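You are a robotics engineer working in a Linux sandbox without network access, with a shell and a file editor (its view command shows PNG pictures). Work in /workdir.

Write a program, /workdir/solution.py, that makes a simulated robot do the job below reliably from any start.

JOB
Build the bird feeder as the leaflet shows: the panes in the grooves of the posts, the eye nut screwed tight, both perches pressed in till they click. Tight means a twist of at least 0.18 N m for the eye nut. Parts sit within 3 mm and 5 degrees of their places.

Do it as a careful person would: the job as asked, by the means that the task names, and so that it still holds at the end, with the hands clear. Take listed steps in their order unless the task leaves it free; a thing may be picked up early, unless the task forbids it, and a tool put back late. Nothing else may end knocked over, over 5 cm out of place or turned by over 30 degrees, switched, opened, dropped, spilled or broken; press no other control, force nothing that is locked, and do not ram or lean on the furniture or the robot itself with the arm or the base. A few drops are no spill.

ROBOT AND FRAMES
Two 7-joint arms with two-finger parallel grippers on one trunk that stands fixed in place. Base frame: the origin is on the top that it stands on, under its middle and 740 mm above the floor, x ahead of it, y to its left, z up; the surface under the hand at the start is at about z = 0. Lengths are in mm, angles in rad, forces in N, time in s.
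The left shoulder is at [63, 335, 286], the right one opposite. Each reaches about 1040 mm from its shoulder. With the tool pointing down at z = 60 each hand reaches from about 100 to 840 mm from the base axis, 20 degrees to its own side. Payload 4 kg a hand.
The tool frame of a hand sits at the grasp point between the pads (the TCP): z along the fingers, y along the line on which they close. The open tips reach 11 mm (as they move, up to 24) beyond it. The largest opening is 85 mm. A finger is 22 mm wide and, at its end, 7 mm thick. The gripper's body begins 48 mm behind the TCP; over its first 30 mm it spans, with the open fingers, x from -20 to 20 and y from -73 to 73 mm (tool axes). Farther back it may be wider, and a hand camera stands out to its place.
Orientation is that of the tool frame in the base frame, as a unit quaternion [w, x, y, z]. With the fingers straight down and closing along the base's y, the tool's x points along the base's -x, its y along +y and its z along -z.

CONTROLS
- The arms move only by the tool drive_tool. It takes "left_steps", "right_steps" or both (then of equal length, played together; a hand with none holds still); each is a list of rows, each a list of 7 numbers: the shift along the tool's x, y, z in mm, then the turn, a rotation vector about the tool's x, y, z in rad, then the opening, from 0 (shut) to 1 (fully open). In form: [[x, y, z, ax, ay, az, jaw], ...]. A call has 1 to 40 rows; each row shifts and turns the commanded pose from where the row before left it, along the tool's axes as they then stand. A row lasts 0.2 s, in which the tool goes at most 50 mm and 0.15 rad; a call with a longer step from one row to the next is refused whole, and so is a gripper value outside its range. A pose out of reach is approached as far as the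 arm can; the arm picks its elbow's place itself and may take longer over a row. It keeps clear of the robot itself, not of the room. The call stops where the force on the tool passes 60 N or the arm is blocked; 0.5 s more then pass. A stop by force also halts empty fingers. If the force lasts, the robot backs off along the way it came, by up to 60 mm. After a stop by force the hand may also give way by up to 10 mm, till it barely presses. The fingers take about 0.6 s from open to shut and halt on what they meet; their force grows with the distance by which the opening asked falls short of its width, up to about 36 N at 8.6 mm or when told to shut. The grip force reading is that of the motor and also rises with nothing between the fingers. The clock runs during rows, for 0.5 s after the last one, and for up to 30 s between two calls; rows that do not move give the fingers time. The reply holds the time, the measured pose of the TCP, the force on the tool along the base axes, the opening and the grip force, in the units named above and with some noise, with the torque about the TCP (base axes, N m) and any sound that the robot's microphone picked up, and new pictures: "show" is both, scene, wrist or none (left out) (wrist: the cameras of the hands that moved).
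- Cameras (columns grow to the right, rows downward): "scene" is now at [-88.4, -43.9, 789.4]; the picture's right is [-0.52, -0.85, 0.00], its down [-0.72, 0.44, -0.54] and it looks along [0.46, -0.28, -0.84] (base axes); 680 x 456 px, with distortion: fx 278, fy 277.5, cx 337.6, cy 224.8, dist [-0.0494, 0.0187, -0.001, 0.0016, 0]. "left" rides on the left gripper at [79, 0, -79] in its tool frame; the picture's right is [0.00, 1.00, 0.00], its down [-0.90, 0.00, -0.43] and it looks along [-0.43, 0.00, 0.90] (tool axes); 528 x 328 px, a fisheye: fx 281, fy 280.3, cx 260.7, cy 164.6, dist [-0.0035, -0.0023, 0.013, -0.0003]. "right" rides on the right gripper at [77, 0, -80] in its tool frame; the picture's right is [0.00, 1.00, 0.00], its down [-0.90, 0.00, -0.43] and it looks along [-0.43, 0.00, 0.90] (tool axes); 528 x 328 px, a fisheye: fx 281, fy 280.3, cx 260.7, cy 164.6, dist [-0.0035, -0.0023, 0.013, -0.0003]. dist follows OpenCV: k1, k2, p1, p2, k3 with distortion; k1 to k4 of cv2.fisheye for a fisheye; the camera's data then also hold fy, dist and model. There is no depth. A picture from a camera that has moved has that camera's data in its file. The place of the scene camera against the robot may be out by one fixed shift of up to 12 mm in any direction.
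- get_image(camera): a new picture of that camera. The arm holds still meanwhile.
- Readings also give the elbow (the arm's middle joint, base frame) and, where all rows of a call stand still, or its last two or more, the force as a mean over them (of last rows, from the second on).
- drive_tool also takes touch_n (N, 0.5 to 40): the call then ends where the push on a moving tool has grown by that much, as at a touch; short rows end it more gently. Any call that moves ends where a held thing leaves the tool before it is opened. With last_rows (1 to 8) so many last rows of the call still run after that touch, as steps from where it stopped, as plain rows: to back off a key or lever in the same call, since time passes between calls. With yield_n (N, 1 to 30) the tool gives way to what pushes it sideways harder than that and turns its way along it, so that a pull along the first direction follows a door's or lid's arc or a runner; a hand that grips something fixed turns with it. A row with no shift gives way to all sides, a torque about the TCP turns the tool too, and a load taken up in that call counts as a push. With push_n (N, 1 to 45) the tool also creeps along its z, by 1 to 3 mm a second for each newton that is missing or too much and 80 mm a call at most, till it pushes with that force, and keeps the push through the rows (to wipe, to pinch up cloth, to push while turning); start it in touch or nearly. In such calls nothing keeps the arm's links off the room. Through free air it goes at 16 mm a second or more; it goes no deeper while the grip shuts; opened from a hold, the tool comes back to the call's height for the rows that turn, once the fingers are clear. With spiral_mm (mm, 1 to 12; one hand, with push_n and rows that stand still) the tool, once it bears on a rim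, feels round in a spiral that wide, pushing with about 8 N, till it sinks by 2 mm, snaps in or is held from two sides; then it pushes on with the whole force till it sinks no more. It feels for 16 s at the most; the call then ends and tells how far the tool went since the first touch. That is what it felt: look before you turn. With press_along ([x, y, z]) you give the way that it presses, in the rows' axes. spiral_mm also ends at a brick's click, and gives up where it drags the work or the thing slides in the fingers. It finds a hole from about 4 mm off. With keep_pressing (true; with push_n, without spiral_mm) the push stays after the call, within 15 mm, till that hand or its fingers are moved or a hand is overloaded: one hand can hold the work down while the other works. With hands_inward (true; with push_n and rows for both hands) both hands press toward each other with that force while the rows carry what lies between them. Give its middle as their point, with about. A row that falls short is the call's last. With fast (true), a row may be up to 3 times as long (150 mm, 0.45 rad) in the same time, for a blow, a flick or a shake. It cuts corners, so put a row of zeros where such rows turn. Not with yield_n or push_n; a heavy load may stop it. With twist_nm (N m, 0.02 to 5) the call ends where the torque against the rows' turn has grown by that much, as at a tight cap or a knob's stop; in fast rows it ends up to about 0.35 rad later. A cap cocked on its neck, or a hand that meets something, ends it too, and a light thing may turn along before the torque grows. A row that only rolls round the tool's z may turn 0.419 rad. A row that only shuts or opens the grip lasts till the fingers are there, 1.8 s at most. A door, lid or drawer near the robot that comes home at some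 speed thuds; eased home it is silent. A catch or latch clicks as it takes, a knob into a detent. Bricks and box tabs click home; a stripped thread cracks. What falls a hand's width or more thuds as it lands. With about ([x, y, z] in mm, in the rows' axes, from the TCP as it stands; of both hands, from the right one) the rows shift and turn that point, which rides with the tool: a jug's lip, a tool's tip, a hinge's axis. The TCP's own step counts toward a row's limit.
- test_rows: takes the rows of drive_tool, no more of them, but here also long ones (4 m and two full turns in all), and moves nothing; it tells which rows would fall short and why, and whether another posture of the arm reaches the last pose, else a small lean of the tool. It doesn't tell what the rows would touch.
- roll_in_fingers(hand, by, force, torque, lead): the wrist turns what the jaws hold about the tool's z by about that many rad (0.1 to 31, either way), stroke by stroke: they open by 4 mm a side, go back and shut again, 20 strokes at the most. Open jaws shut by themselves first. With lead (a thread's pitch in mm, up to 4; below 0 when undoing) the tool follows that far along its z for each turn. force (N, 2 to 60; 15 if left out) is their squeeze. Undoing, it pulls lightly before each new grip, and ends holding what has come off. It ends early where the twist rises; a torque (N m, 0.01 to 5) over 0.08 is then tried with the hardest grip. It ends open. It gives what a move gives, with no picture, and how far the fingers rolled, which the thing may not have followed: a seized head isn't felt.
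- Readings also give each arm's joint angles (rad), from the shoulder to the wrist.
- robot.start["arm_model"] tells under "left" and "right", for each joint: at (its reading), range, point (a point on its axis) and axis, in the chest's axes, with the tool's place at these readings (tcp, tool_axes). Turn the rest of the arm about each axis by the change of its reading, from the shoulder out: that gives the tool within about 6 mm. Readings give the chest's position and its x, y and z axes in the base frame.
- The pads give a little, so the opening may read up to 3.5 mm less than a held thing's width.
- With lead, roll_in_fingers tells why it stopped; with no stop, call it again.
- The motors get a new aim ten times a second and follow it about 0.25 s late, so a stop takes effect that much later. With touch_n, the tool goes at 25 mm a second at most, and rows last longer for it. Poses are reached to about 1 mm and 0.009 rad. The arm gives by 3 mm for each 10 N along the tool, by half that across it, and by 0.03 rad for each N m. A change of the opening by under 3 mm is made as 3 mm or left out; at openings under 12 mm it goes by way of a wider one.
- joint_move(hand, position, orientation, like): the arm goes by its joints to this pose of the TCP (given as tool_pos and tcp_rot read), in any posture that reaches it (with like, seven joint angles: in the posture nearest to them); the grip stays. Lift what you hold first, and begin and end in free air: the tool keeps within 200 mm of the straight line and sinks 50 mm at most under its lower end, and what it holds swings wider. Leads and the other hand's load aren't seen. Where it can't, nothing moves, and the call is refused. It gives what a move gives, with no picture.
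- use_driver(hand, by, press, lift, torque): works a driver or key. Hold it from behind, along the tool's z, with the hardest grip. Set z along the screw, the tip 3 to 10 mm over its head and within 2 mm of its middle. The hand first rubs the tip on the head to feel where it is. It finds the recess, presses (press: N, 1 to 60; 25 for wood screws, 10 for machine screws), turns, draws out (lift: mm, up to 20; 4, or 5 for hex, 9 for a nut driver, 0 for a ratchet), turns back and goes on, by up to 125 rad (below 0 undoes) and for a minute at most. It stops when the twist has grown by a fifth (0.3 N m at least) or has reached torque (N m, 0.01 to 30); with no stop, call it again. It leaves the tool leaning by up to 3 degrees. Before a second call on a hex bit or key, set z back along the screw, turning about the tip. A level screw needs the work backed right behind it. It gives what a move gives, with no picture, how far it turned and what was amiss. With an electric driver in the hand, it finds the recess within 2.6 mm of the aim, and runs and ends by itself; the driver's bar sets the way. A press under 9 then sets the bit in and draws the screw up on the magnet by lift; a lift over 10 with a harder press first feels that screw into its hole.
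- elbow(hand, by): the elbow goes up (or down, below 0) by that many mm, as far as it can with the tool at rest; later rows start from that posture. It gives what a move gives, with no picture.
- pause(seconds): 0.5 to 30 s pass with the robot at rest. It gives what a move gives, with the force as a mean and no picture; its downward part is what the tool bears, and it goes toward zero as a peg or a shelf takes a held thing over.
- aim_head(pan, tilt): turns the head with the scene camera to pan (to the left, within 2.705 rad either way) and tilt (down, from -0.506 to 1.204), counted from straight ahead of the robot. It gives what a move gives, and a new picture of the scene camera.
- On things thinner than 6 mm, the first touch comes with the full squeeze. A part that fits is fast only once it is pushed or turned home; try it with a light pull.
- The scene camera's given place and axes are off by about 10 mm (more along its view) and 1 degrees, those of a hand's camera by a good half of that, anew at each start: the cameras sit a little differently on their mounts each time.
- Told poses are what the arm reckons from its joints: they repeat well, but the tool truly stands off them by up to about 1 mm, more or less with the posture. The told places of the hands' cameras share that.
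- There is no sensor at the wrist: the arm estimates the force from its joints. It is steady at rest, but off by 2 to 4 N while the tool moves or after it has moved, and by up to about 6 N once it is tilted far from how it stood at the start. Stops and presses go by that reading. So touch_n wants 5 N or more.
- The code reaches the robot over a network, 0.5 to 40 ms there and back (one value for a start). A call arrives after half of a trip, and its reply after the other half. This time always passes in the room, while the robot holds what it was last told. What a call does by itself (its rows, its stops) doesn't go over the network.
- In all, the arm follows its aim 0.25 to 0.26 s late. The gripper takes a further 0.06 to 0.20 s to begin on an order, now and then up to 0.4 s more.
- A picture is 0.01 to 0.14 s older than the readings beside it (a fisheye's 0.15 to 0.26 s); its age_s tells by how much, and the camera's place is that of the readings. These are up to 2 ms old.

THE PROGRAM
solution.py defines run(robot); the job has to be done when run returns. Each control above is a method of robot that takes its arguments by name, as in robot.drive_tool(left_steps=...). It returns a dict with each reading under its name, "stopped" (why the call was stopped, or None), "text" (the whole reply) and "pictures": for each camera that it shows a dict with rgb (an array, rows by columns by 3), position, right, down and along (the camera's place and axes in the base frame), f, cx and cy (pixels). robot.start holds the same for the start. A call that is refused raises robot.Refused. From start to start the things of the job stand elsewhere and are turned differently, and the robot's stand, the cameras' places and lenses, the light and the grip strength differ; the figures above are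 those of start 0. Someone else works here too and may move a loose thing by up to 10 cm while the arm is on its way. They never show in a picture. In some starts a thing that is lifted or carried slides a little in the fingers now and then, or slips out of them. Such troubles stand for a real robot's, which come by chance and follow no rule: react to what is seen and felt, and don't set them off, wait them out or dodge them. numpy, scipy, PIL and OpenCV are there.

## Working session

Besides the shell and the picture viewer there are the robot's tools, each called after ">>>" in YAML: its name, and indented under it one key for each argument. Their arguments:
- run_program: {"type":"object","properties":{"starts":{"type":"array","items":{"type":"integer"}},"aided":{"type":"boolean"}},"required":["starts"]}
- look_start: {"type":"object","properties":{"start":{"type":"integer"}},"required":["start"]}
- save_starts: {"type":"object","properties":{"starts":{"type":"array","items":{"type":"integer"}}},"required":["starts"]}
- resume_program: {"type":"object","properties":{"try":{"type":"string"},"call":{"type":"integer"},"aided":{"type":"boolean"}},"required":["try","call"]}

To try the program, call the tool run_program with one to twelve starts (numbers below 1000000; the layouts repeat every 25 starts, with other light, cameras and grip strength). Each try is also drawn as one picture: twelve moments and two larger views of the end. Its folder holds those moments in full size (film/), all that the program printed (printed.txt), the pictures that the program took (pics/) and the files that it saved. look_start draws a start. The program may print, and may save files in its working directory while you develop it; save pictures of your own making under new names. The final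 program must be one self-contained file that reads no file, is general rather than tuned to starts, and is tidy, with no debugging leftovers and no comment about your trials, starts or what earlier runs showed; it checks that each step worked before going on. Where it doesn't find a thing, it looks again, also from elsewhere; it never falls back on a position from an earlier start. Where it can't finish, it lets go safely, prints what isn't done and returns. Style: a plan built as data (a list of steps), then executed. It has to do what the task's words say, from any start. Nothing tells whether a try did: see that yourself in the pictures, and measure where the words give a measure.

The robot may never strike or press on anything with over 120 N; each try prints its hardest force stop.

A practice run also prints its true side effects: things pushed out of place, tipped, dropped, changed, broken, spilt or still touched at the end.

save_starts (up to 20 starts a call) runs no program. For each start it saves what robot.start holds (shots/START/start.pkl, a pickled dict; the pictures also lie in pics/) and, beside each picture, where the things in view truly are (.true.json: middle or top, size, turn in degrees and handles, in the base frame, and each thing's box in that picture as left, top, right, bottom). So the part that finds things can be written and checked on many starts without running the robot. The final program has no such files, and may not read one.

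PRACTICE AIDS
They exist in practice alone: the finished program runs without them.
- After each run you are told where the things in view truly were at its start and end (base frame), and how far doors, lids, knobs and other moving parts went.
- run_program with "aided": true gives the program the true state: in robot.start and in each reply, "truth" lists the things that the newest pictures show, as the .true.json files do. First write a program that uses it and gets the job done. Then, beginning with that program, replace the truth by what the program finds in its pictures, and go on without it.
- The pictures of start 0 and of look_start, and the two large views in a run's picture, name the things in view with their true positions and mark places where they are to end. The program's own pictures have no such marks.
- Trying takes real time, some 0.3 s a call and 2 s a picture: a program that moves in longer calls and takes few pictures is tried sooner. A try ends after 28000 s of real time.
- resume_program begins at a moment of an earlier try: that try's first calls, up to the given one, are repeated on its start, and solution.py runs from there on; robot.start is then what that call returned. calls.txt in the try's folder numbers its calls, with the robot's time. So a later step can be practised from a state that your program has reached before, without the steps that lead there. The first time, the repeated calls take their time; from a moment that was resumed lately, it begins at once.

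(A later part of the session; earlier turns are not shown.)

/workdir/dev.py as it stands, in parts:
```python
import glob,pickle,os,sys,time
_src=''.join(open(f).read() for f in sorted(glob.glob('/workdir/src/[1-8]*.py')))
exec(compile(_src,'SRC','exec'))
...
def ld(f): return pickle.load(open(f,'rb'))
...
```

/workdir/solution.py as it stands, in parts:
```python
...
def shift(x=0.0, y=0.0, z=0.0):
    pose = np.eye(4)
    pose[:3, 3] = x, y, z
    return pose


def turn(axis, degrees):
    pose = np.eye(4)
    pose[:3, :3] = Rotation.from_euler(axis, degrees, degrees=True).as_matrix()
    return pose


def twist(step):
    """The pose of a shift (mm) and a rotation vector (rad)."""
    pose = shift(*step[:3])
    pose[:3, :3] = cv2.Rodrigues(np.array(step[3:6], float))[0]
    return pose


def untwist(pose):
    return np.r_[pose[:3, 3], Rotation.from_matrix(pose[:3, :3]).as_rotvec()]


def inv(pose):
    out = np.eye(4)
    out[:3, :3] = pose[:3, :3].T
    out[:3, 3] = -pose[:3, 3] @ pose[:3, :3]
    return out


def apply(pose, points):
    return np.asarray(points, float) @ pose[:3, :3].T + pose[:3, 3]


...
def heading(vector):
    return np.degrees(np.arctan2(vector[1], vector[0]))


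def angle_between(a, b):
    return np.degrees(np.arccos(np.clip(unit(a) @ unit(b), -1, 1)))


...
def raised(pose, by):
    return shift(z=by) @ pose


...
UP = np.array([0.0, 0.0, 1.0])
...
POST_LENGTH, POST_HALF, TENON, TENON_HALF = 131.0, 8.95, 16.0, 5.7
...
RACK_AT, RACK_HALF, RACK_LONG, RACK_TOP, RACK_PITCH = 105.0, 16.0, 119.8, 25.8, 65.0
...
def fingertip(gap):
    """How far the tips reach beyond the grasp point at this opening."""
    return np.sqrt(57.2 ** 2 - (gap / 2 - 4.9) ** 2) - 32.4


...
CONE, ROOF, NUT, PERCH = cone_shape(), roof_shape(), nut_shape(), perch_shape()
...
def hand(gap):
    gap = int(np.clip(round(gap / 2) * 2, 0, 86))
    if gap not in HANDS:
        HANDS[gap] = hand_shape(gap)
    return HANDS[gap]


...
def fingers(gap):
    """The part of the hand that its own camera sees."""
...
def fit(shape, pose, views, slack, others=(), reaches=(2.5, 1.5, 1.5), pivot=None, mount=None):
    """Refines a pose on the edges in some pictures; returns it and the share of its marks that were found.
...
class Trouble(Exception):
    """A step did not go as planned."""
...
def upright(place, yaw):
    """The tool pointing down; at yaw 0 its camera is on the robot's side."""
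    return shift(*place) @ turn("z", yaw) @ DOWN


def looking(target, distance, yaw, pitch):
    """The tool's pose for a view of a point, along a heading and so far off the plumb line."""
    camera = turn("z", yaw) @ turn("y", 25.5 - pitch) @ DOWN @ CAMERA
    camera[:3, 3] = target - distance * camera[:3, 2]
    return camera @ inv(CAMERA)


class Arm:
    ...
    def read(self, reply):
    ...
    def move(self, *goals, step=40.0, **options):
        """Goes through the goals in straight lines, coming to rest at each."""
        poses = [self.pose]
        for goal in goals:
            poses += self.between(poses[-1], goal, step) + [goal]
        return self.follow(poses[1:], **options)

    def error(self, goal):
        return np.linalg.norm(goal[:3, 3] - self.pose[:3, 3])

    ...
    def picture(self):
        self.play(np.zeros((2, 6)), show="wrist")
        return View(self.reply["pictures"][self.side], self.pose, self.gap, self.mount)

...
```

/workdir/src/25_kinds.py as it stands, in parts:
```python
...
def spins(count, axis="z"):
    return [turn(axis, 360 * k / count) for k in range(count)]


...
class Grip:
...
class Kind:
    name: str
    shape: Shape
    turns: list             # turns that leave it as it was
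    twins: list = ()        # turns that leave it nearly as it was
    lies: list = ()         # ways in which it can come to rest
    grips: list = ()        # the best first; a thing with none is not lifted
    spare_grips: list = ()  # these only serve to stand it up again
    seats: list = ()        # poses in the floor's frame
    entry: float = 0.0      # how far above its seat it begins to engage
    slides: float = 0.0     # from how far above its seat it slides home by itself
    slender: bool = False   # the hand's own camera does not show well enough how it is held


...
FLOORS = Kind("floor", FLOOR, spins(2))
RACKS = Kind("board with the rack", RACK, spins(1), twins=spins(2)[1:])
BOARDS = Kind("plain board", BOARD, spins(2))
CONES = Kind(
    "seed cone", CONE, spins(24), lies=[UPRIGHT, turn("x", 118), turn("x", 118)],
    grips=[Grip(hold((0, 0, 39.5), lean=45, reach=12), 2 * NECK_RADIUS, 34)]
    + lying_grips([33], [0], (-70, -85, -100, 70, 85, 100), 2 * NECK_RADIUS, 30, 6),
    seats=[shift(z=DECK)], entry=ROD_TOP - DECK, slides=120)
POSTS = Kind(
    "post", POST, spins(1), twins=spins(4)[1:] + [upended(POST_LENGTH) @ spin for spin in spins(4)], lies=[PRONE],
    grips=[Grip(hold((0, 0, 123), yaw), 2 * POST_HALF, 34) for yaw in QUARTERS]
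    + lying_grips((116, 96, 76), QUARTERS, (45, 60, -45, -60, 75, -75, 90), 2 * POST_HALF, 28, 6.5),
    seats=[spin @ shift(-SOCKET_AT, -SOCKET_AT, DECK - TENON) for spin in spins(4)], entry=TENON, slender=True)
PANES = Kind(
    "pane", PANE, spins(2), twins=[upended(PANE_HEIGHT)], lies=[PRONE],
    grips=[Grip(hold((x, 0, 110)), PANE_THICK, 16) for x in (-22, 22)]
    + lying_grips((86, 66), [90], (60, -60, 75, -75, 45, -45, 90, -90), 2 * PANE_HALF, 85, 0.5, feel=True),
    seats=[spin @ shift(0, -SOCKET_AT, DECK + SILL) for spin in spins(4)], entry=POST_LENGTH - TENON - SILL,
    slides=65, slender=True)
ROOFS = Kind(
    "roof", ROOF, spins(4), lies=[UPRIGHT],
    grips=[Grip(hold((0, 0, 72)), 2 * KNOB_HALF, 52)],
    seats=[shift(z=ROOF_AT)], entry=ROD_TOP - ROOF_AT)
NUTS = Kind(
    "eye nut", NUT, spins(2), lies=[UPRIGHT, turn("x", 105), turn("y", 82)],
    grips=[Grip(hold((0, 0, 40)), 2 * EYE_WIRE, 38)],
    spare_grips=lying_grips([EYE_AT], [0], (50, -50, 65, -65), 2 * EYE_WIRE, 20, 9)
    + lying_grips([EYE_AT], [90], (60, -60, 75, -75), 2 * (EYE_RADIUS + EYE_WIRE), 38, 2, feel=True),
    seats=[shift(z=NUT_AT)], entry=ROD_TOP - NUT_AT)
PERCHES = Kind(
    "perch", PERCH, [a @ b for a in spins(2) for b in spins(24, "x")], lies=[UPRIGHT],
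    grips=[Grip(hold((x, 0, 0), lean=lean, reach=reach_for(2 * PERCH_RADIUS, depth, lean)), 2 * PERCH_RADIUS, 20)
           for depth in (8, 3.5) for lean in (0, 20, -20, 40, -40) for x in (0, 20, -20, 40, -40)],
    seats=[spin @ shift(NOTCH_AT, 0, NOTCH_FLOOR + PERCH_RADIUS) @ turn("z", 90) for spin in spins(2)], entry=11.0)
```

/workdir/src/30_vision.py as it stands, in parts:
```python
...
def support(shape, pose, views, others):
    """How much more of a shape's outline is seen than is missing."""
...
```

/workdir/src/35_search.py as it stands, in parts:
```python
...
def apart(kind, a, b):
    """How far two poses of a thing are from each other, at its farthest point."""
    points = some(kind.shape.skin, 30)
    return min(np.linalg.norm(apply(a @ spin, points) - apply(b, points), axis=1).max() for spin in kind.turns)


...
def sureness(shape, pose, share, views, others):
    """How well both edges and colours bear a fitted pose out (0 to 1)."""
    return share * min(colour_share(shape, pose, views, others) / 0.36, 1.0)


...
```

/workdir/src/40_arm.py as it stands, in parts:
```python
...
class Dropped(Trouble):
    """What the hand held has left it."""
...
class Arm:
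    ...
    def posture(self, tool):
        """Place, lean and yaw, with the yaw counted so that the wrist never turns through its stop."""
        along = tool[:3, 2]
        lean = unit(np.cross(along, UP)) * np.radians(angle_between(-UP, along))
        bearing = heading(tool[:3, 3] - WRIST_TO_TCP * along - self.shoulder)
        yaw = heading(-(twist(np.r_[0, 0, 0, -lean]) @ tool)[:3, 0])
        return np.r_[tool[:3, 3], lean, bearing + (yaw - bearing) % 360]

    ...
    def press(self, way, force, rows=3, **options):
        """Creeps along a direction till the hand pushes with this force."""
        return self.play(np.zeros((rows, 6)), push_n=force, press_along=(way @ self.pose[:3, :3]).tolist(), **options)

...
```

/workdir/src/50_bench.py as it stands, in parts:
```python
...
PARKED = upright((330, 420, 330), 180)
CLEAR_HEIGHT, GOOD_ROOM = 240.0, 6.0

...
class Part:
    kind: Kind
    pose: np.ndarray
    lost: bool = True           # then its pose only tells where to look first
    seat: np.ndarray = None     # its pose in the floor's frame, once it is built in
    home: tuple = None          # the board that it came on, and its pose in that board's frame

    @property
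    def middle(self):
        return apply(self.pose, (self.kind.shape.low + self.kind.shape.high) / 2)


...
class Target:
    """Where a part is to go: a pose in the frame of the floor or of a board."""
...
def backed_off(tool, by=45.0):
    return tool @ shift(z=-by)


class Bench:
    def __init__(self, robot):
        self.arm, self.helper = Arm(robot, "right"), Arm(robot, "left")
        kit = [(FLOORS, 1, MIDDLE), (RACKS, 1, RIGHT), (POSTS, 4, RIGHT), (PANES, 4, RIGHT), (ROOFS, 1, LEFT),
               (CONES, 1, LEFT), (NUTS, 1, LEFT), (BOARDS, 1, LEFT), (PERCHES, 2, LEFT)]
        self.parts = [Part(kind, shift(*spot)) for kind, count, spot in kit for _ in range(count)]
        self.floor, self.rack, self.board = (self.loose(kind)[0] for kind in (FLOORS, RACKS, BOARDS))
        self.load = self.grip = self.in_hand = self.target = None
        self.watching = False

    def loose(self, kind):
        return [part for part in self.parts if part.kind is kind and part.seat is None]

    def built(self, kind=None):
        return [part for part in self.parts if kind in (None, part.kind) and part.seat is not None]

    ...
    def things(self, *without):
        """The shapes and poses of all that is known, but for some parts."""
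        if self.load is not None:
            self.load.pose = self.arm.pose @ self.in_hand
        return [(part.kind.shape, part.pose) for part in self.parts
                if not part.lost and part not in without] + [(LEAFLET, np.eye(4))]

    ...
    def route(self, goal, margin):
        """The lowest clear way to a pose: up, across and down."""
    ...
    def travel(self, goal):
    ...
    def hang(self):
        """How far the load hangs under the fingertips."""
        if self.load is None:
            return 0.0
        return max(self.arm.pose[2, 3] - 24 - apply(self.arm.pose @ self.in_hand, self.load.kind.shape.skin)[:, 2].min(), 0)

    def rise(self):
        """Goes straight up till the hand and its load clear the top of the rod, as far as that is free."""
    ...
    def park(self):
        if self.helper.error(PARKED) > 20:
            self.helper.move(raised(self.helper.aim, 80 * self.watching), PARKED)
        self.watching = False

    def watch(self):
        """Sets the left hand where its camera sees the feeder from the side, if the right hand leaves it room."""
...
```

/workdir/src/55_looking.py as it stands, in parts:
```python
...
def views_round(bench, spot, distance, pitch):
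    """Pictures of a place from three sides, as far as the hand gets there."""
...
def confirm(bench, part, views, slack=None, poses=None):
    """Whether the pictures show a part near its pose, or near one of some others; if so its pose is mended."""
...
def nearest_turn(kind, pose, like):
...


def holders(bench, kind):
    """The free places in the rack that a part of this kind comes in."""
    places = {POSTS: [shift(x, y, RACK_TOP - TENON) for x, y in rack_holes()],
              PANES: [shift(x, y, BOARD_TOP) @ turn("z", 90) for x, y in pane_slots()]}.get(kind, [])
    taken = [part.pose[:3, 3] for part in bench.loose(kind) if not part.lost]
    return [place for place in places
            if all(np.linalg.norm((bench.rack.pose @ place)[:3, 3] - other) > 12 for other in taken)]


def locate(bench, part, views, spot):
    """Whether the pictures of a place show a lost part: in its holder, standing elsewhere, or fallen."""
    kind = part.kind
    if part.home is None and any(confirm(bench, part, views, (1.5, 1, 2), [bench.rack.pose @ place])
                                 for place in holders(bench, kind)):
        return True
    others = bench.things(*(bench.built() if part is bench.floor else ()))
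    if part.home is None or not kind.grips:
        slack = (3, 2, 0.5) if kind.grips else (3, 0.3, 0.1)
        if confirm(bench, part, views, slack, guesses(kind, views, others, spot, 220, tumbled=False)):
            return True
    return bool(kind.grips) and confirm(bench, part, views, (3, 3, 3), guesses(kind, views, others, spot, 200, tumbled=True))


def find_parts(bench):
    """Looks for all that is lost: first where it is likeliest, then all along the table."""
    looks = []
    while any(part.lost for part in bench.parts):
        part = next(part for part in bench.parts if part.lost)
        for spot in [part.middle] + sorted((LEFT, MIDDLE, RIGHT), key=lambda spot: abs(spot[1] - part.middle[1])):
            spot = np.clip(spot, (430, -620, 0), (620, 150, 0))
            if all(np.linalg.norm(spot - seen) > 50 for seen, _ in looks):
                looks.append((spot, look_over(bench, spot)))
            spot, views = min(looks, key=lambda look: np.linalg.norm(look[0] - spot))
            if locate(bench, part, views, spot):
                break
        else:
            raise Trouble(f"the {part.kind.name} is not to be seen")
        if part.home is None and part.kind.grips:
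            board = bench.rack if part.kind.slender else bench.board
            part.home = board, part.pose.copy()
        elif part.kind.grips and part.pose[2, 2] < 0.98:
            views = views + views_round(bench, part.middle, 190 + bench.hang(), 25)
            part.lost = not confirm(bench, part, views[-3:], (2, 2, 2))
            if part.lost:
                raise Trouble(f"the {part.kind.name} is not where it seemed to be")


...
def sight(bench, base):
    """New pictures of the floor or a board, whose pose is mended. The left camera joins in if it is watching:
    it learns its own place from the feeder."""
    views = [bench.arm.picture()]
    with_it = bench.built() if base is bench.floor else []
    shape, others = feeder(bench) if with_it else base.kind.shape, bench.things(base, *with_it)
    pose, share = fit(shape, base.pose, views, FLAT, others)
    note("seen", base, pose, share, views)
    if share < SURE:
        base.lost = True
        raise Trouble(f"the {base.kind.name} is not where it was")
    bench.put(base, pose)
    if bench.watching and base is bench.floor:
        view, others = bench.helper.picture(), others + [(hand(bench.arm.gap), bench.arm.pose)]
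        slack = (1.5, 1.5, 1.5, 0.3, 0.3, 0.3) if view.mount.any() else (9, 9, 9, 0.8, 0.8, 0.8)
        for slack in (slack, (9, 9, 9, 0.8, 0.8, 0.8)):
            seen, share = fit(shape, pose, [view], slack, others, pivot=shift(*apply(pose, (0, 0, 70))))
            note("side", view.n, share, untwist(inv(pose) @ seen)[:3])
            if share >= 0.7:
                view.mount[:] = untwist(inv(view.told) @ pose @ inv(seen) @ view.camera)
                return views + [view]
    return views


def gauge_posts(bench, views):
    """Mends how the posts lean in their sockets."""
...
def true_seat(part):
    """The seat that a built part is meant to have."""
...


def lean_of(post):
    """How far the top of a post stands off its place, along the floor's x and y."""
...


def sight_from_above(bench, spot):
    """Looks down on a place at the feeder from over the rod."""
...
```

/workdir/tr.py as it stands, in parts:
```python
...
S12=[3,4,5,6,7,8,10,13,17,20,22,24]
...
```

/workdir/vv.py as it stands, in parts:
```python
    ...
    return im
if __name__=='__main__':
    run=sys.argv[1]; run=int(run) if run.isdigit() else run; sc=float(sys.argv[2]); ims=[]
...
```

```bash
cd /workdir && cat > src/60_handling.py <<'E'


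# ---------------------------------------------------------------- taking a part and setting it in

def suitability(bench, tool, grip, obstacles, rise, at_least):
    """The room that a grip has at a pose and on its way there, less a toll for an awkward posture."""
    tool = backed_off(tool, 2.0 * grip.feel)
    strain = max(bench.arm.strain(pose) for pose in (tool, backed_off(tool), raised(tool, rise)))
    toll = 8 * max(strain - 0.6, 0) + 0.02 * angle_between(tool[:3, 2], -UP)
    way = [(tool, grip.opening), (tool, grip.width), (backed_off(tool, 20), grip.opening), (backed_off(tool), grip.opening)]
    room = GOOD_ROOM if strain < 0.95 else 0.0
    for pose, gap in way + [(raised(tool, share * rise), grip.width) for share in (0.3, 0.6, 1)]:
        if room > max(at_least + toll, 0.5):
            room = bench.room(pose, gap, obstacles, room)
    return room - toll if room > max(at_least + toll, 0.5) else -np.inf


def best_turn(bench, part, pose, grip, rise):
    """Among the turns of a part that make no difference, the one that suits a grip best: its merit and pose."""
    obstacles, best = bench.obstacles(part), (-np.inf, None)
    for each in sorted((pose @ spin for spin in part.kind.turns), key=lambda each: (each @ grip.pose)[2, 2]):
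        if (each @ grip.pose)[2, 2] < 0.1:
            merit = suitability(bench, each @ grip.pose, grip, obstacles, rise, best[0])
            best = (merit, each) if merit > best[0] else best
    return best


def best_target(bench, part, grip, targets):
    """The target that suits a grip best, with its merit. Earlier ones are liked better."""
    best = (-np.inf, None)
    for rank, target in enumerate(targets):
        for short in np.arange(0, part.kind.slides * (target.base is bench.floor) + 1, 6):
            merit, pose = best_turn(bench, part, raised(target.pose, short), grip, target.entry + HOVER - short)
            if pose is not None:
                merit -= 0.05 * short + 0.3 * rank
                place = inv(target.base.pose) @ raised(pose, -short)
                best = (merit, Target(target.base, place, target.entry, short)) if merit > best[0] else best
                break
        if best[0] > 0.5 * GOOD_ROOM:
            break
    return best


def free_seats(bench, kind):
    """Those farthest from the rack come first."""
    taken = [true_seat(part)[:3, 3] for part in bench.built(kind)]
    seats = [seat for seat in kind.seats if not any(np.allclose(seat[:3, 3], other) for other in taken)]
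    seats.sort(key=lambda seat: -(bench.floor.pose @ seat)[1, 3])
    return [Target(bench.floor, seat, kind.entry) for seat in seats]


def homes(bench, part):
    """Places where a part can be stood up to be taken afresh."""
    if part.kind.slender:
        places = [place @ spin for place in holders(bench, part.kind, part) for spin in spins(4 if part.kind is POSTS else 1)]
        return [Target(bench.rack, place, RACK_TOP - place[2, 3]) for place in places]
    return [Target(bench.board, inv(bench.board.pose) @ part.home @ spin, 0.0)
            for spin in spins(8 if part.kind is NUTS else 1)]


def choose_grip(bench, part):
    """A grip that takes a part and sets it in its seat or, failing that, at its home: the grip, the turn of the
    part that it is meant for, and the target."""
    kind = part.kind
    for grips, targets in ((kind.grips, free_seats(bench, kind)), ([*kind.grips, *kind.spare_grips], homes(bench, part))):
        best = (-np.inf, None)
        for rank, grip in enumerate(grips):
            here, pose = best_turn(bench, part, part.pose, grip, 30.0)
            if here > best[0]:
                there, target = best_target(bench, part, grip, targets)
                merit = min(here, there) - 0.02 * rank
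                best = (merit, (grip, pose, target)) if merit > best[0] else best
            if best[0] > 0.5 * GOOD_ROOM:
                break
        note("grip", best[0], *(best[1] and (best[1][1] @ best[1][0].pose, best[1][2].pose @ best[1][0].pose, best[1][2].short) or ()))
        if best[1]:
            return best[1]
    return None


def pick(bench, part):
    """Takes a part up after a close look at it; False if no grip fits."""
    arm = bench.arm
    for _ in range(4):
        choice = choose_grip(bench, part)
        if choice is None:
            return False
        grip, planned, target = choice
        part.pose, arm.opening = planned, max(grip.opening, min(arm.opening, 40))
        bench.travel(backed_off(planned @ grip.pose))
        arm.opening = grip.opening
        if not confirm(bench, part, [arm.picture()], (3, 0.5, 1)):
            part.lost = True
            raise Trouble(f"the {part.kind.name} is not where it was seen")
        turned = twist(np.r_[0, 0, 0, untwist(inv(planned) @ part.pose)[3:] * part.kind.tells])
        part.pose = shift(*(part.pose - planned)[:3, 3]) @ planned @ turned
        if apart(part.kind, planned, part.pose) < 5:
            break
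    tool = part.pose @ grip.pose
    stopped = arm.move(backed_off(tool, 35), backed_off(tool, 14), step=15.0)
    stopped = stopped or arm.move(backed_off(tool, -3.0 * grip.feel), step=1.5 if grip.feel else 4.0, touch_n=6)
    if stopped and grip.feel:
        arm.move(raised(arm.aim, 1.2))
    if arm.error(tool) < 6:
        arm.grip(0)
    note("gripped", arm.gap, untwist(inv(tool) @ arm.pose)[:3])
    if abs(arm.gap - grip.width) > 2.5:
        arm.grip(grip.opening)
        arm.move(backed_off(arm.aim), step=10.0)
        part.lost = True
        raise Trouble(f"the fingers missed the {part.kind.name}")
    bench.load, bench.grip, bench.in_hand, bench.target = part, grip, inv(grip.pose), target
    arm.move(raised(arm.aim, 30), step=8.0)
    return True


def gauge_load(bench, views):
    """Finds how the load sits in the fingers: nearly as it did, or slid between the pads."""
    arm, part, shape = bench.arm, bench.load, bench.load.kind.shape
    others = bench.things(part) + [(hand(arm.gap), arm.pose)]
    found = [fit(shape, part.pose, views, slack, others, pivot=arm.pose @ shift(z=15))
             for slack in ((0.8, 0.6, 0.8, 0.4, 0.7, 0.4), (6, 0.6, 6, 0.4, 6, 0.4))]
    kept, slid = (support(shape, pose, views, others) for pose, _ in found)
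    pose, share = found[int(slid > kept + 1 + 0.08 * abs(kept))]
    sure = sureness(shape, pose, share, views[:1], others) if not part.kind.slender else share
    note("held", part, pose, sure, views, kept, slid)
    if sure >= SURE:
        bench.in_hand = inv(arm.pose) @ pose
    return sure >= SURE


def mouth_of(bench):
    """Where the load should be as it begins to engage: a pane goes by the tops of its two posts."""
    target = bench.target
    pose = raised(target.pose, target.entry)
    if bench.load.kind is PANES and target.base is bench.floor:
        posts = sorted(bench.built(POSTS), key=lambda post: np.linalg.norm((post.seat - target.place)[:2, 3]))[:2]
        tops = sorted(apply(inv(target.place) @ post.seat, (0, 0, POST_LENGTH)).tolist() for post in posts)
        pose = pose @ shift(*np.mean(tops, axis=0)[:2]) @ turn("z", heading(np.subtract(tops[1], tops[0])))
    return pose


def sight_in(bench):
    """Brings the load just above its target, going by pictures of both."""
    arm, part, base = bench.arm, bench.load, bench.target.base

    def hover():
        return raised(mouth_of(bench), HOVER) @ inv(bench.in_hand)

    for _ in range(4):
        if abs(arm.gap - bench.grip.width) > 2.5:
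            raise Dropped(f"the {part.kind.name} is no longer between the pads")
        bench.travel(hover())
        if part.kind.slender and base is bench.floor:
            bench.watch()
        views = sight(bench, base)
        if part.kind is PANES and base is bench.floor:
            gauge_posts(bench, views)
        if gauge_load(bench, views) and np.abs(apply(hover() @ bench.in_hand, part.kind.shape.skin)
                                               - apply(arm.pose @ bench.in_hand, part.kind.shape.skin)).max() < 3:
            return True
    return False


def lower(bench):
    """Lowers the load into its target by touch; if it does not get there, lifts it out again and says so."""
    arm, kind, target = bench.arm, bench.load.kind, bench.target
    goal, mouth = (pose @ inv(bench.in_hand) for pose in (target.pose, mouth_of(bench)))

    def height():
        return arm.pose[2, 3] - goal[2, 3]

    arm.move(raised(mouth, 4), step=10.0)
    stopped = arm.move(raised(mouth, -7), step=1.5, touch_n=6)
    note("entered", bool(stopped), height(), arm.force)
    if stopped and height() > max(target.entry - 5, 2) and kind is not PANES:
        arm.press(-UP, 8, spiral_mm=3)
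        note("spiral", height(), arm.pose[:3, 3] - goal[:3, 3])
        goal = shift(*(arm.pose - goal)[:2, 3]) @ goal
    if height() < max(target.entry - 3, 2):
        if height() > target.short + 12:
            arm.move(raised(goal, target.short + 8 * (not target.short)), step=5.0, touch_n=8)
        if not target.short:
            arm.move(raised(goal, -8), step=1.5, touch_n=6)
        if not target.short and height() > 1.2:
            arm.press(-UP, 14)
        note("lowered", height(), arm.force)
        if -3 < height() - target.short < 2:
            return True
    arm.move(shift(*(arm.aim - mouth)[:2, 3]) @ raised(mouth, HOVER), step=12.0)
    return False


def let_go(bench):
    arm, part, target = bench.arm, bench.load, bench.target
    arm.grip(bench.grip.opening)
    bench.load, part.pose = None, target.pose
    if target.base is bench.floor:
        part.seat, bench.unchecked = target.place, part
    arm.move(backed_off(arm.aim, 35), step=12.0)


def place(bench):
    """Sets the load in its target. If that fails again and again, its next target is its home."""
    part = bench.load
    for _ in range(3):
        if sight_in(bench) and lower(bench):
            return let_go(bench)
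    home = best_target(bench, part, Grip(inv(bench.in_hand), bench.grip.width, bench.grip.opening), homes(bench, part))[1]
    bench.target = home or bench.target
    raise Trouble(f"the {part.kind.name} does not go in")


def inspect(bench):
    """Checks that the part set in last is in its seat; if not, it counts as lost."""
    part = bench.unchecked
    views = sight_from_above(bench, part.middle if part.kind is PERCHES else bench.floor.middle)
    seen = confirm(bench, part, views, (1.5, 1.5, 0.7))
    off = untwist(inv(true_seat(part)) @ part.seat)
    note("inspected", seen, off[:3], np.degrees(off[3:]))
    bench.unchecked = None
    if not seen or np.abs(off[:3]).max() > 2.5 or np.degrees(np.abs(off[3:] * part.kind.tells)).max() > 4:
        part.seat, part.lost = None, not seen
        raise Trouble(f"the {part.kind.name} does not sit as it should")
    if part.kind.slender:
        gauge_posts(bench, views)
E
cat > src/70_steps.py <<'E'


# ---------------------------------------------------------------- the steps

def straighten(bench):
    """Pushes leaning posts upright with the side of the shut fingers."""
    arm = bench.arm
    for _ in range(3):
        pushes = [(post, axis, lean) for post in bench.built(POSTS)
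                  for axis, lean in enumerate(lean_of(post)) if abs(lean) > 1.4]
        for post, axis, lean in pushes:
            way = -np.sign(lean) * bench.floor.pose[:3, axis]
            top = apply(bench.floor.pose @ true_seat(post), (0, 0, POST_LENGTH + fingertip(0) - 9))
            aside = bench.floor.pose[:3, 1 - axis] * lean_of(post)[1 - axis]
            ends = [upright(top + aside - way * (POST_HALF + 10.7), heading(way) + yaw) for yaw in (0, 180)]
            end = min(ends, key=arm.strain)
            start = shift(*(-way * (abs(lean) + 5))) @ end
            if min(bench.room(tool, 0, bench.obstacles(post), 2.0) for tool in (start, end)) > 1:
                arm.grip(0)
                bench.travel(start)
                note("push", axis, lean, arm.move(end, step=1.5, touch_n=10), arm.force)
                arm.move(start, raised(start, 20), step=10.0)
        if not pushes:
            return
        gauge_posts(bench, sight_from_above(bench, bench.floor.middle))


def install(bench, kind, count):
    """Sees to it that so many parts of a kind are in their seats."""
    for _ in range(4):
        find_parts(bench)
        if bench.unchecked:
            inspect(bench)
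        if len(bench.built(kind)) >= count:
            return
        if bench.load is None:
            if kind in (PANES, ROOFS):
                straighten(bench)
            parts = sorted(bench.loose(kind), key=lambda part: (part.pose[2, 2] > 0.98,
                                                                np.linalg.norm(part.middle - bench.floor.middle)))
            if not kind.slender:
                bench.park()
            if not any(pick(bench, part) for part in parts):
                raise Trouble(f"no grip fits the {kind.name}")
        place(bench)
    raise Trouble(f"the {kind.name} is not in yet")


def withdraw(bench):
    bench.park()
    bench.rise()
E
python3 - <<'E'
p='/workdir/src/50_bench.py'; s=open(p).read()
s=s.replace("CLEAR_HEIGHT, GOOD_ROOM = 240.0, 6.0","CLEAR_HEIGHT, GOOD_ROOM, HOVER = 240.0, 6.0, 15.0")
s=s.replace("    home: tuple = None          # the board that it came on, and its pose in that board's frame","    home: np.ndarray = None     # where it was found first")
s=s.replace("self.load = self.grip = self.in_hand = self.target = None","self.load = self.grip = self.in_hand = self.target = self.unchecked = None")
open(p,'w').write(s)
p='/workdir/src/55_looking.py'; s=open(p).read()
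s=s.replace('''            board = bench.rack if part.kind.slender else bench.board
            part.home = board, part.pose.copy()
''','''            part.home = part.pose
''')
s=s.replace('''def holders(bench, kind):
    """The free places in the rack that a part of this kind comes in."""''','''def holders(bench, kind, part):
    """The places in the rack that a part of this kind comes in, but for those that others take up."""''')
s=s.replace("taken = [part.pose[:3, 3] for part in bench.loose(kind) if not part.lost]","taken = [other.pose[:3, 3] for other in bench.loose(kind) if other is not part and not other.lost]").replace("holders(bench, kind)):","holders(bench, kind, part)):")
s=s.replace('''        slack = (1.5, 1.5, 1.5, 0.3, 0.3, 0.3) if view.mount.any() else (9, 9, 9, 0.8, 0.8, 0.8)
        for slack in (slack, (9, 9, 9, 0.8, 0.8, 0.8)):
''','''        for slack in [(1.5, 1.5, 1.5, 0.3, 0.3, 0.3)] * bool(view.mount.any()) + [(9, 9, 9, 0.8, 0.8, 0.8)] * 2:
''')
s=s.replace("            views = views + views_round(bench, part.middle, 190 + bench.hang(), 25)\n            part.lost = not confirm(bench, part, views[-3:], (2, 2, 2))","            part.lost = not confirm(bench, part, views_round(bench, part.middle, 190 + bench.hang(), 25), (2, 2, 2))")
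open(p,'w').write(s)
p='/workdir/src/25_kinds.py'; s=open(p).read()
s=s.replace('''    twins: list = ()  ''','''    tells: tuple = (1, 1, 1)  # the axes about which a turn of it shows
    twins: list = ()  ''')
s=s.replace('"seed cone", CONE, spins(24), ','"seed cone", CONE, spins(24), tells=(1, 1, 0), ').replace('for b in spins(24, "x")], ','for b in spins(24, "x")], tells=(0, 1, 1), ')
open(p,'w').write(s)
E
cat > src/80_plan.py <<'E'


# ---------------------------------------------------------------- the plan

PLAN = [
    ("move the left hand aside", Bench.park),
    ("find the floor", calibrate),
    ("find the other parts", find_parts),
    ("set the seed cone over the rod", install, CONES, 1),
    *((f"set post {count} in its socket", install, POSTS, count) for count in (1, 2, 3, 4)),
    *((f"slide pane {count} into its grooves", install, PANES, count) for count in (1, 2, 3, 4)),
    ("set the roof on", install, ROOFS, 1),
    ("take the hands away", withdraw),
]
ATTEMPTS = 6


def carry_out(bench, title, action, *arguments):
    for _ in range(ATTEMPTS):
        try:
            action(bench, *arguments)
            return True
        except Trouble as trouble:
            print(f"{title}: {trouble}")
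            if isinstance(trouble, Dropped) and bench.load:
                bench.things()
                bench.load.lost, bench.load = True, None
    return False


def run(robot):
    bench = Bench(robot)
    for number, step in enumerate(PLAN):
        if not carry_out(bench, *step):
            print("Not done:", "; ".join(title for title, *_ in PLAN[number:-1]))
            return
    print("The bird feeder is built.")
E
cat > devtail.py <<'E'


# ---- DEV
import pickle, time as _time, builtins, traceback
DEV = dict(n=0, calls=0, truth=None, t=0, step=0)
np.set_printoptions(precision=2, suppress=True, linewidth=200)
_LOG = open('log.txt', 'w')
def log(*a): builtins.print(*a, file=_LOG, flush=True)
def print(*a): log('!!', *a); builtins.print(*a)
def ps(T): return '%s %s' % (T[:3, 3].round(2), Rotation.from_matrix(T[:3, :3]).as_euler('xyz', degrees=True).round(1))
def note(what, *a):
    if what in ("seen", "held"):
        part, pose, share, views = a[:4]
        if pose is None: return log('   %s %s: none' % (what, part.kind.name))
        d = untwist(inv(part.pose) @ nearest_turn(part.kind, pose, part.pose))
        return log('   %s %s v%s %.2f moved %s %s -> %s' % (what, part.kind.name, [v.n for v in views], share, d[:3], np.degrees(d[3:]).round(1), ps(pose)), *np.round(a[4:], 1))
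    log('  ', what, *[ps(x) if getattr(x, 'shape', 0) == (4, 4) else np.array(x).round(1).tolist() if isinstance(x, list) else round(x, 2) if isinstance(x, float) else x for x in a])
class Spy:
    def __init__(s, r): s._r = r; s.start = r.start; s.Refused = r.Refused
    def __getattr__(s, k):
        f = getattr(s._r, k)
        def g(**kw):
            o = f(**kw); DEV['calls'] += 1; DEV['t'] = o.get('t', DEV.get('t'))
            if o.get('truth'): DEV['truth'] = o['truth']
            x = [l for l in o['text'].split('\n') if any(w in l.lower() for w in ('sound', 'heard', 'click', 'thud', 'stop', 'short'))]
            x = [l for l in x if 'changed by as much as was asked' not in l]
            if x: log('      [%d t%.0f]' % (DEV['calls'], DEV['t']), ' | '.join(x))
            return o
        return g
_picture = Arm.picture
def _pic(self):
    v = _picture(self); v.n = DEV['n']; DEV['n'] += 1
    pickle.dump(dict(pic=self.reply['pictures'][self.side], tool=v.tool, gap=v.gap, mount=self.mount.copy(), cast=self.cast, truth=self.reply.get('truth'), call=DEV['calls'], side=self.side, state=state(DEV['bench'])), open('v%03d.pkl' % v.n, 'wb'))
    return v
Arm.picture = _pic
exec(open('/workdir/devstate.py').read()) if False else None
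DEVSTATE
def run(robot):
    robot = Spy(robot); bench = DEV['bench'] = Bench(robot)
    first = 0
    if STATE is not None:
        s = pickle.loads(STATE); restore(bench, s); first = s['step']; DEV.update(calls=s['calls'], n=s['n'])
    try:
        for i, step in list(enumerate(PLAN))[first:LAST]:
            DEV['step'] = i
            log('STEP', i, step[0], 'after call', DEV['calls'], 't', DEV.get('t'), 'cpu %.0f' % _time.process_time())
            pickle.dump(dict(state=state(bench)), open('s%02d.pkl' % i, 'wb'))
            if not carry_out(bench, *step):
                print('GAVE UP at', i, step[0]); bench.arm.picture(); break
        else:
            DEV['step'] = i + 1; pickle.dump(dict(state=state(bench)), open('s%02d.pkl' % (i + 1), 'wb')); print('END after call', DEV['calls'], 'cpu %.0f' % _time.process_time())
    except Exception:
        log(traceback.format_exc()); builtins.print('CRASH', traceback.format_exc()[-600:])
E
sed -i '/^exec(open/d' devtail.py
cat > devstate.py <<'E'
ALL = [FLOORS, CONES, POSTS, PANES, ROOFS, NUTS, PERCHES, RACKS, BOARDS]
def state(b):
    b.things(); ix = lambda p: None if p is None else b.parts.index(p); cp = lambda x: None if x is None else x.copy(); t = b.target
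    return dict(parts=[(ALL.index(p.kind), p.pose.copy(), cp(p.seat)) for p in b.parts if not p.lost], all=[(p.pose.copy(), p.lost, cp(p.seat), cp(p.home)) for p in b.parts],
                load=ix(b.load), in_hand=b.in_hand, unchecked=ix(b.unchecked), watching=b.watching, grip=b.grip and (b.grip.pose, b.grip.width, b.grip.opening, b.grip.feel), target=t and (ix(t.base), t.place, t.entry, t.short),
                arms=[(a.mount.copy(), a.cast, a.opening, a.aim, a.landings, a.pose, a.gap) for a in (b.arm, b.helper)], calls=DEV['calls'], n=DEV['n'], step=DEV['step'])
def restore(b, s):
    for p, q in zip(b.parts, s['all']): p.pose, p.lost, p.seat, p.home = q
    at = lambda i: None if i is None else b.parts[i]
    b.load, b.in_hand, b.unchecked, b.watching = at(s['load']), s['in_hand'], at(s['unchecked']), s['watching']
    b.grip = s['grip'] and Grip(*s['grip']); b.target = s['target'] and Target(at(s['target'][0]), *s['target'][1:])
    for a, q in zip((b.arm, b.helper), s['arms']):
        a.mount[:], a.cast, a.opening, a.aim, a.landings, a.pose, a.gap = q
        if a.cast is not None: a.first_pictures = [None] * 3
E
cat > build.py <<'E'
import sys,glob,pickle,re
# usage: build.py [last|- [statefile|- [extra.py]]]   |  build.py final
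s=''.join(open(f).read() for f in sorted(glob.glob('/workdir/src/[1-8]*.py')))
a=sys.argv[1:]
if a[:1]!=['final']:
    s+=open('/workdir/devtail.py').read().replace('DEVSTATE',open('/workdir/devstate.py').read())
    s+='LAST = %s\n'%(a[0] if a and a[0]!='-' else None)
    st=None
    if len(a)>1 and a[1]!='-':
        st=pickle.load(open(a[1],'rb'))['state']; print('resume at call',st['calls']); st=pickle.dumps(st)
    s+='STATE = %r\n'%st
    for f in a[2:]: s+=open(f).read()
else:
    s=re.sub(r'(?m)^ *note\(.*\)\n','',s)
    assert 'note(' not in s
compile(s,'solution.py','exec')
open('/workdir/solution.py','w').write(s)
E
cat > mock.py <<'E'
from tr import *
DEV=dict(calls=0,n=0,step=0)
exec(open('/workdir/devstate.py').read())
import dev
def note(what,*a):
    if VERB[0]: print('  ',what,*[ps(x) if getattr(x,'shape',0)==(4,4) else x if not isinstance(x,(Part,list)) else '' for x in a])
VERB=[True]; dev.note=note
class R0:
    start=ld('/workdir/shots/0/start.pkl')
def bench_of(d):
    b=Bench(R0); restore(b,d['state']); return b
def truth_bench(s):
    V,T=load(s); b=Bench(R0); K=dict(floor=FLOORS,cone=CONES,post=POSTS,pane=PANES,roof=ROOFS,nut=NUTS,perch=PERCHES,rack=RACKS,tray=BOARDS)
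    for k,P in T:
        p=[p for p in b.parts if p.kind is K[k] and p.lost][0]; p.pose=p.home=P; p.lost=False
    b.helper.pose=b.helper.aim=PARKED; b.arm.pose=b.arm.aim=V[13].tool
    return b
def go(b,T):
    t=time.time(); r=b.route(T,14.0); m=14
    if r is None: r=b.route(T,6.0); m=6
    lifts=None if r is None else (round(r[0][2,3]-b.arm.aim[2,3]) if len(r)>1 else 0,len(r))
    b.arm.pose=b.arm.aim=T; return '%s m%d %.1fs'%(lifts,m,time.time()-t)
def simulate(b,kind,part=None):
    part=part or min(b.loose(kind),key=lambda p:np.linalg.norm(p.middle-b.floor.middle)); t=time.time(); c=choose_grip(b,part); t=time.time()-t
    if c is None: return 'NO GRIP'
    g,P,tg=c; part.pose=P; b.arm.opening=b.arm.gap=g.opening; o=[go(b,backed_off(P@g.pose))]
    b.load,b.grip,b.in_hand,b.target=part,g,inv(g.pose),tg; b.arm.gap=g.width; b.arm.pose=b.arm.aim=raised(P@g.pose,30)
    o.append(go(b,raised(mouth_of(b),HOVER)@g.pose)); b.load=None; part.pose=tg.pose
    if tg.base is b.floor: part.seat=tg.place
    b.arm.gap=g.opening; b.arm.pose=b.arm.aim=backed_off(raised(tg.pose,tg.short)@g.pose,35)
    return 'g%d %.1fs %s short %d %s'%(([*kind.grips,*kind.spare_grips]).index(g),t,'seat' if tg.base is b.floor else 'HOME',tg.short,' '.join(o))
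if __name__=='__main__':
    VERB[0]=len(sys.argv)==2
    for s in ([int(a) for a in sys.argv[1:]] or S12):
        b=truth_bench(s); print('start',s)
        for kind in [CONES]+[POSTS]*4+[PANES]*4+[ROOFS,NUTS,PERCHES,PERCHES]:
            b.helper.pose=looking(b.floor.pose[:3,3]+(0,0,120),330,-52,74) if kind.slender else PARKED
            r=simulate(b,kind)
            if VERB[0] or 'None' in r or 'NO' in r or 'HOME' in r or 'm6' in r: print(kind.name,r)
E
python3 mock.py 7
```

```text
start 7
   grip 4.950829154274525 [635.56 -11.47  55.99] rpy [-180.   45.  -93.] [ 544.13 -221.05   65.99] rpy [180.  45. 125.] 0
seed cone g0 0.2s seat short 0 (-50, 2) m14 0.2s (208, 2) m14 0.2s
   grip 5.588934786423664 [ 635.  -418.   132.5] rpy [180.   0.  -0.] [ 499.17 -186.18  125.  ] rpy [180.   0. -85.] 0.0
post g0 0.0s seat short 0 (150, 2) m14 0.1s (234, 2) m14 0.5s
   grip 5.972254602146175 [ 635.  -482.   132.5] rpy [-180.    0.  -90.] [ 590.82 -178.17  125.  ] rpy [180.   0. -85.] 0.0
post g1 0.0s seat short 0 (90, 3) m14 0.1s (54, 2) m14 0.1s
   grip 5.525557583999463 [ 635.  -548.   132.5] rpy [180.   0.  90.] [ 598.83 -269.82  125.  ] rpy [180.   0.  95.] 0.0
post g0 0.0s seat short 0 (60, 2) m14 0.1s (24, 2) m14 0.1s
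   grip 4.777157321558846 [ 635.  -613.   132.5] rpy [180.   0.  90.] [ 507.18 -277.83  125.  ] rpy [180.   0.   5.] 0.0
post g0 0.0s seat short 0 (30, 2) m14 0.1s (114, 2) m14 0.2s
   grip 4.049997708066817 [ 535.14 -475.    117.92] rpy [177.   0. -90.] [ 566.91 -180.26  140.  ] rpy [180.   0.   5.] 0
pane g0 0.1s seat short 0 (30, 2) m14 0.1s (230, 2) m14 0.2s
   grip 4.049997708066986 [ 435.14 -475.    117.92] rpy [177.   0. -90.] [ 592.91 -202.07  140.  ] rpy [180.   0.  95.] 0
pane g0 0.0s seat short 0 (90, 2) m14 0.1s (0, 1) m14 0.1s
   grip 4.049997708066984 [ 535.14 -599.    117.92] rpy [177.   0. -90.] [ 505.09 -253.93  140.  ] rpy [180.   0. -85.] 0
pane g0 0.0s seat short 0 (30, 2) m14 0.1s (170, 2) m14 0.2s
   grip 4.049997708066702 [ 435.14 -599.    117.92] rpy [177.   0. -90.] [ 574.93 -271.91  140.  ] rpy [180.   0.   5.] 0
pane g0 0.0s seat short 0 (30, 2) m14 0.1s (140, 2) m14 0.1s
   grip 5.794673741186489 [478. 135.  80.] rpy [180.   0.  -3.] [ 549. -228.  199.] rpy [180.   0. -85.] 0.0
roof g0 0.0s seat short 0 (90, 2) m14 0.1s (238, 2) m14 0.1s
   grip 5.9999977080669495 [501.  -7.  48.] rpy [180.   0.  87.] [ 549. -228.  235.] rpy [180.   0.   5.] 0.0
eye nut g0 0.1s seat short 0 (30, 3) m14 0.1s (208, 2) m14 0.1s
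   grip 3.212891039865688 [606.54  87.12  40.07] rpy [-180.   20.  -93.] [ 427.82 -191.48   43.51] rpy [148.43  17.23  84.69] 0.0
perch g9 0.9s seat short 0 (30, 2) m14 0.1s (209, 2) m14 0.3s
   grip -inf
   grip 3.2259182085974456 [656.54  84.12  40.07] rpy [-180.   20.  -93.] [656.54  84.12  40.07] rpy [-180.   20.  -93.] 0.0
perch g9 2.9s HOME short 0 (120, 3) m14 0.1s (0, 1) m14 0.1s
```

```bash
cd /workdir; ls; ls src runs; wc -l src/*
```

```text
ba0.py
ba1.py
build.py
c1.py
c2.py
c3.py
cal0.pkl
colours.pkl
delta0_L.npy
delta0_R.npy
dev.py
devstate.py
devtail.py
dims.py
e1.py
e2.py
e3.py
geo.py
lay.py
lib0.py
mock.py
mont.py
mounts12.pkl
old
pics
runs
shots
solution.py
src
start0
t1.py
t2.py
t3.py
t4.py
t5.py
tr.py
v
vv.py
x1.py
runs:
002_start1
004_start0
005_start0
006_start0
007_start0
008_start0
009_start0
010_start1
010_start2
010_start3
011_start2
012_start10
012_start13
012_start17
012_start20
012_start22
012_start24
012_start3
012_start4
012_start5
012_start6
012_start7
012_start8

src:
10_geometry.py
20_parts.py
25_kinds.py
30_vision.py
35_search.py
40_arm.py
50_bench.py
55_looking.py
60_handling.py
70_steps.py
80_plan.py
  217 src/10_geometry.py
  183 src/20_parts.py
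   90 src/25_kinds.py
  278 src/30_vision.py
  138 src/35_search.py
  123 src/40_arm.py
  151 src/50_bench.py
  192 src/55_looking.py
  226 src/60_handling.py
   51 src/70_steps.py
   37 src/80_plan.py
 1686 total
```

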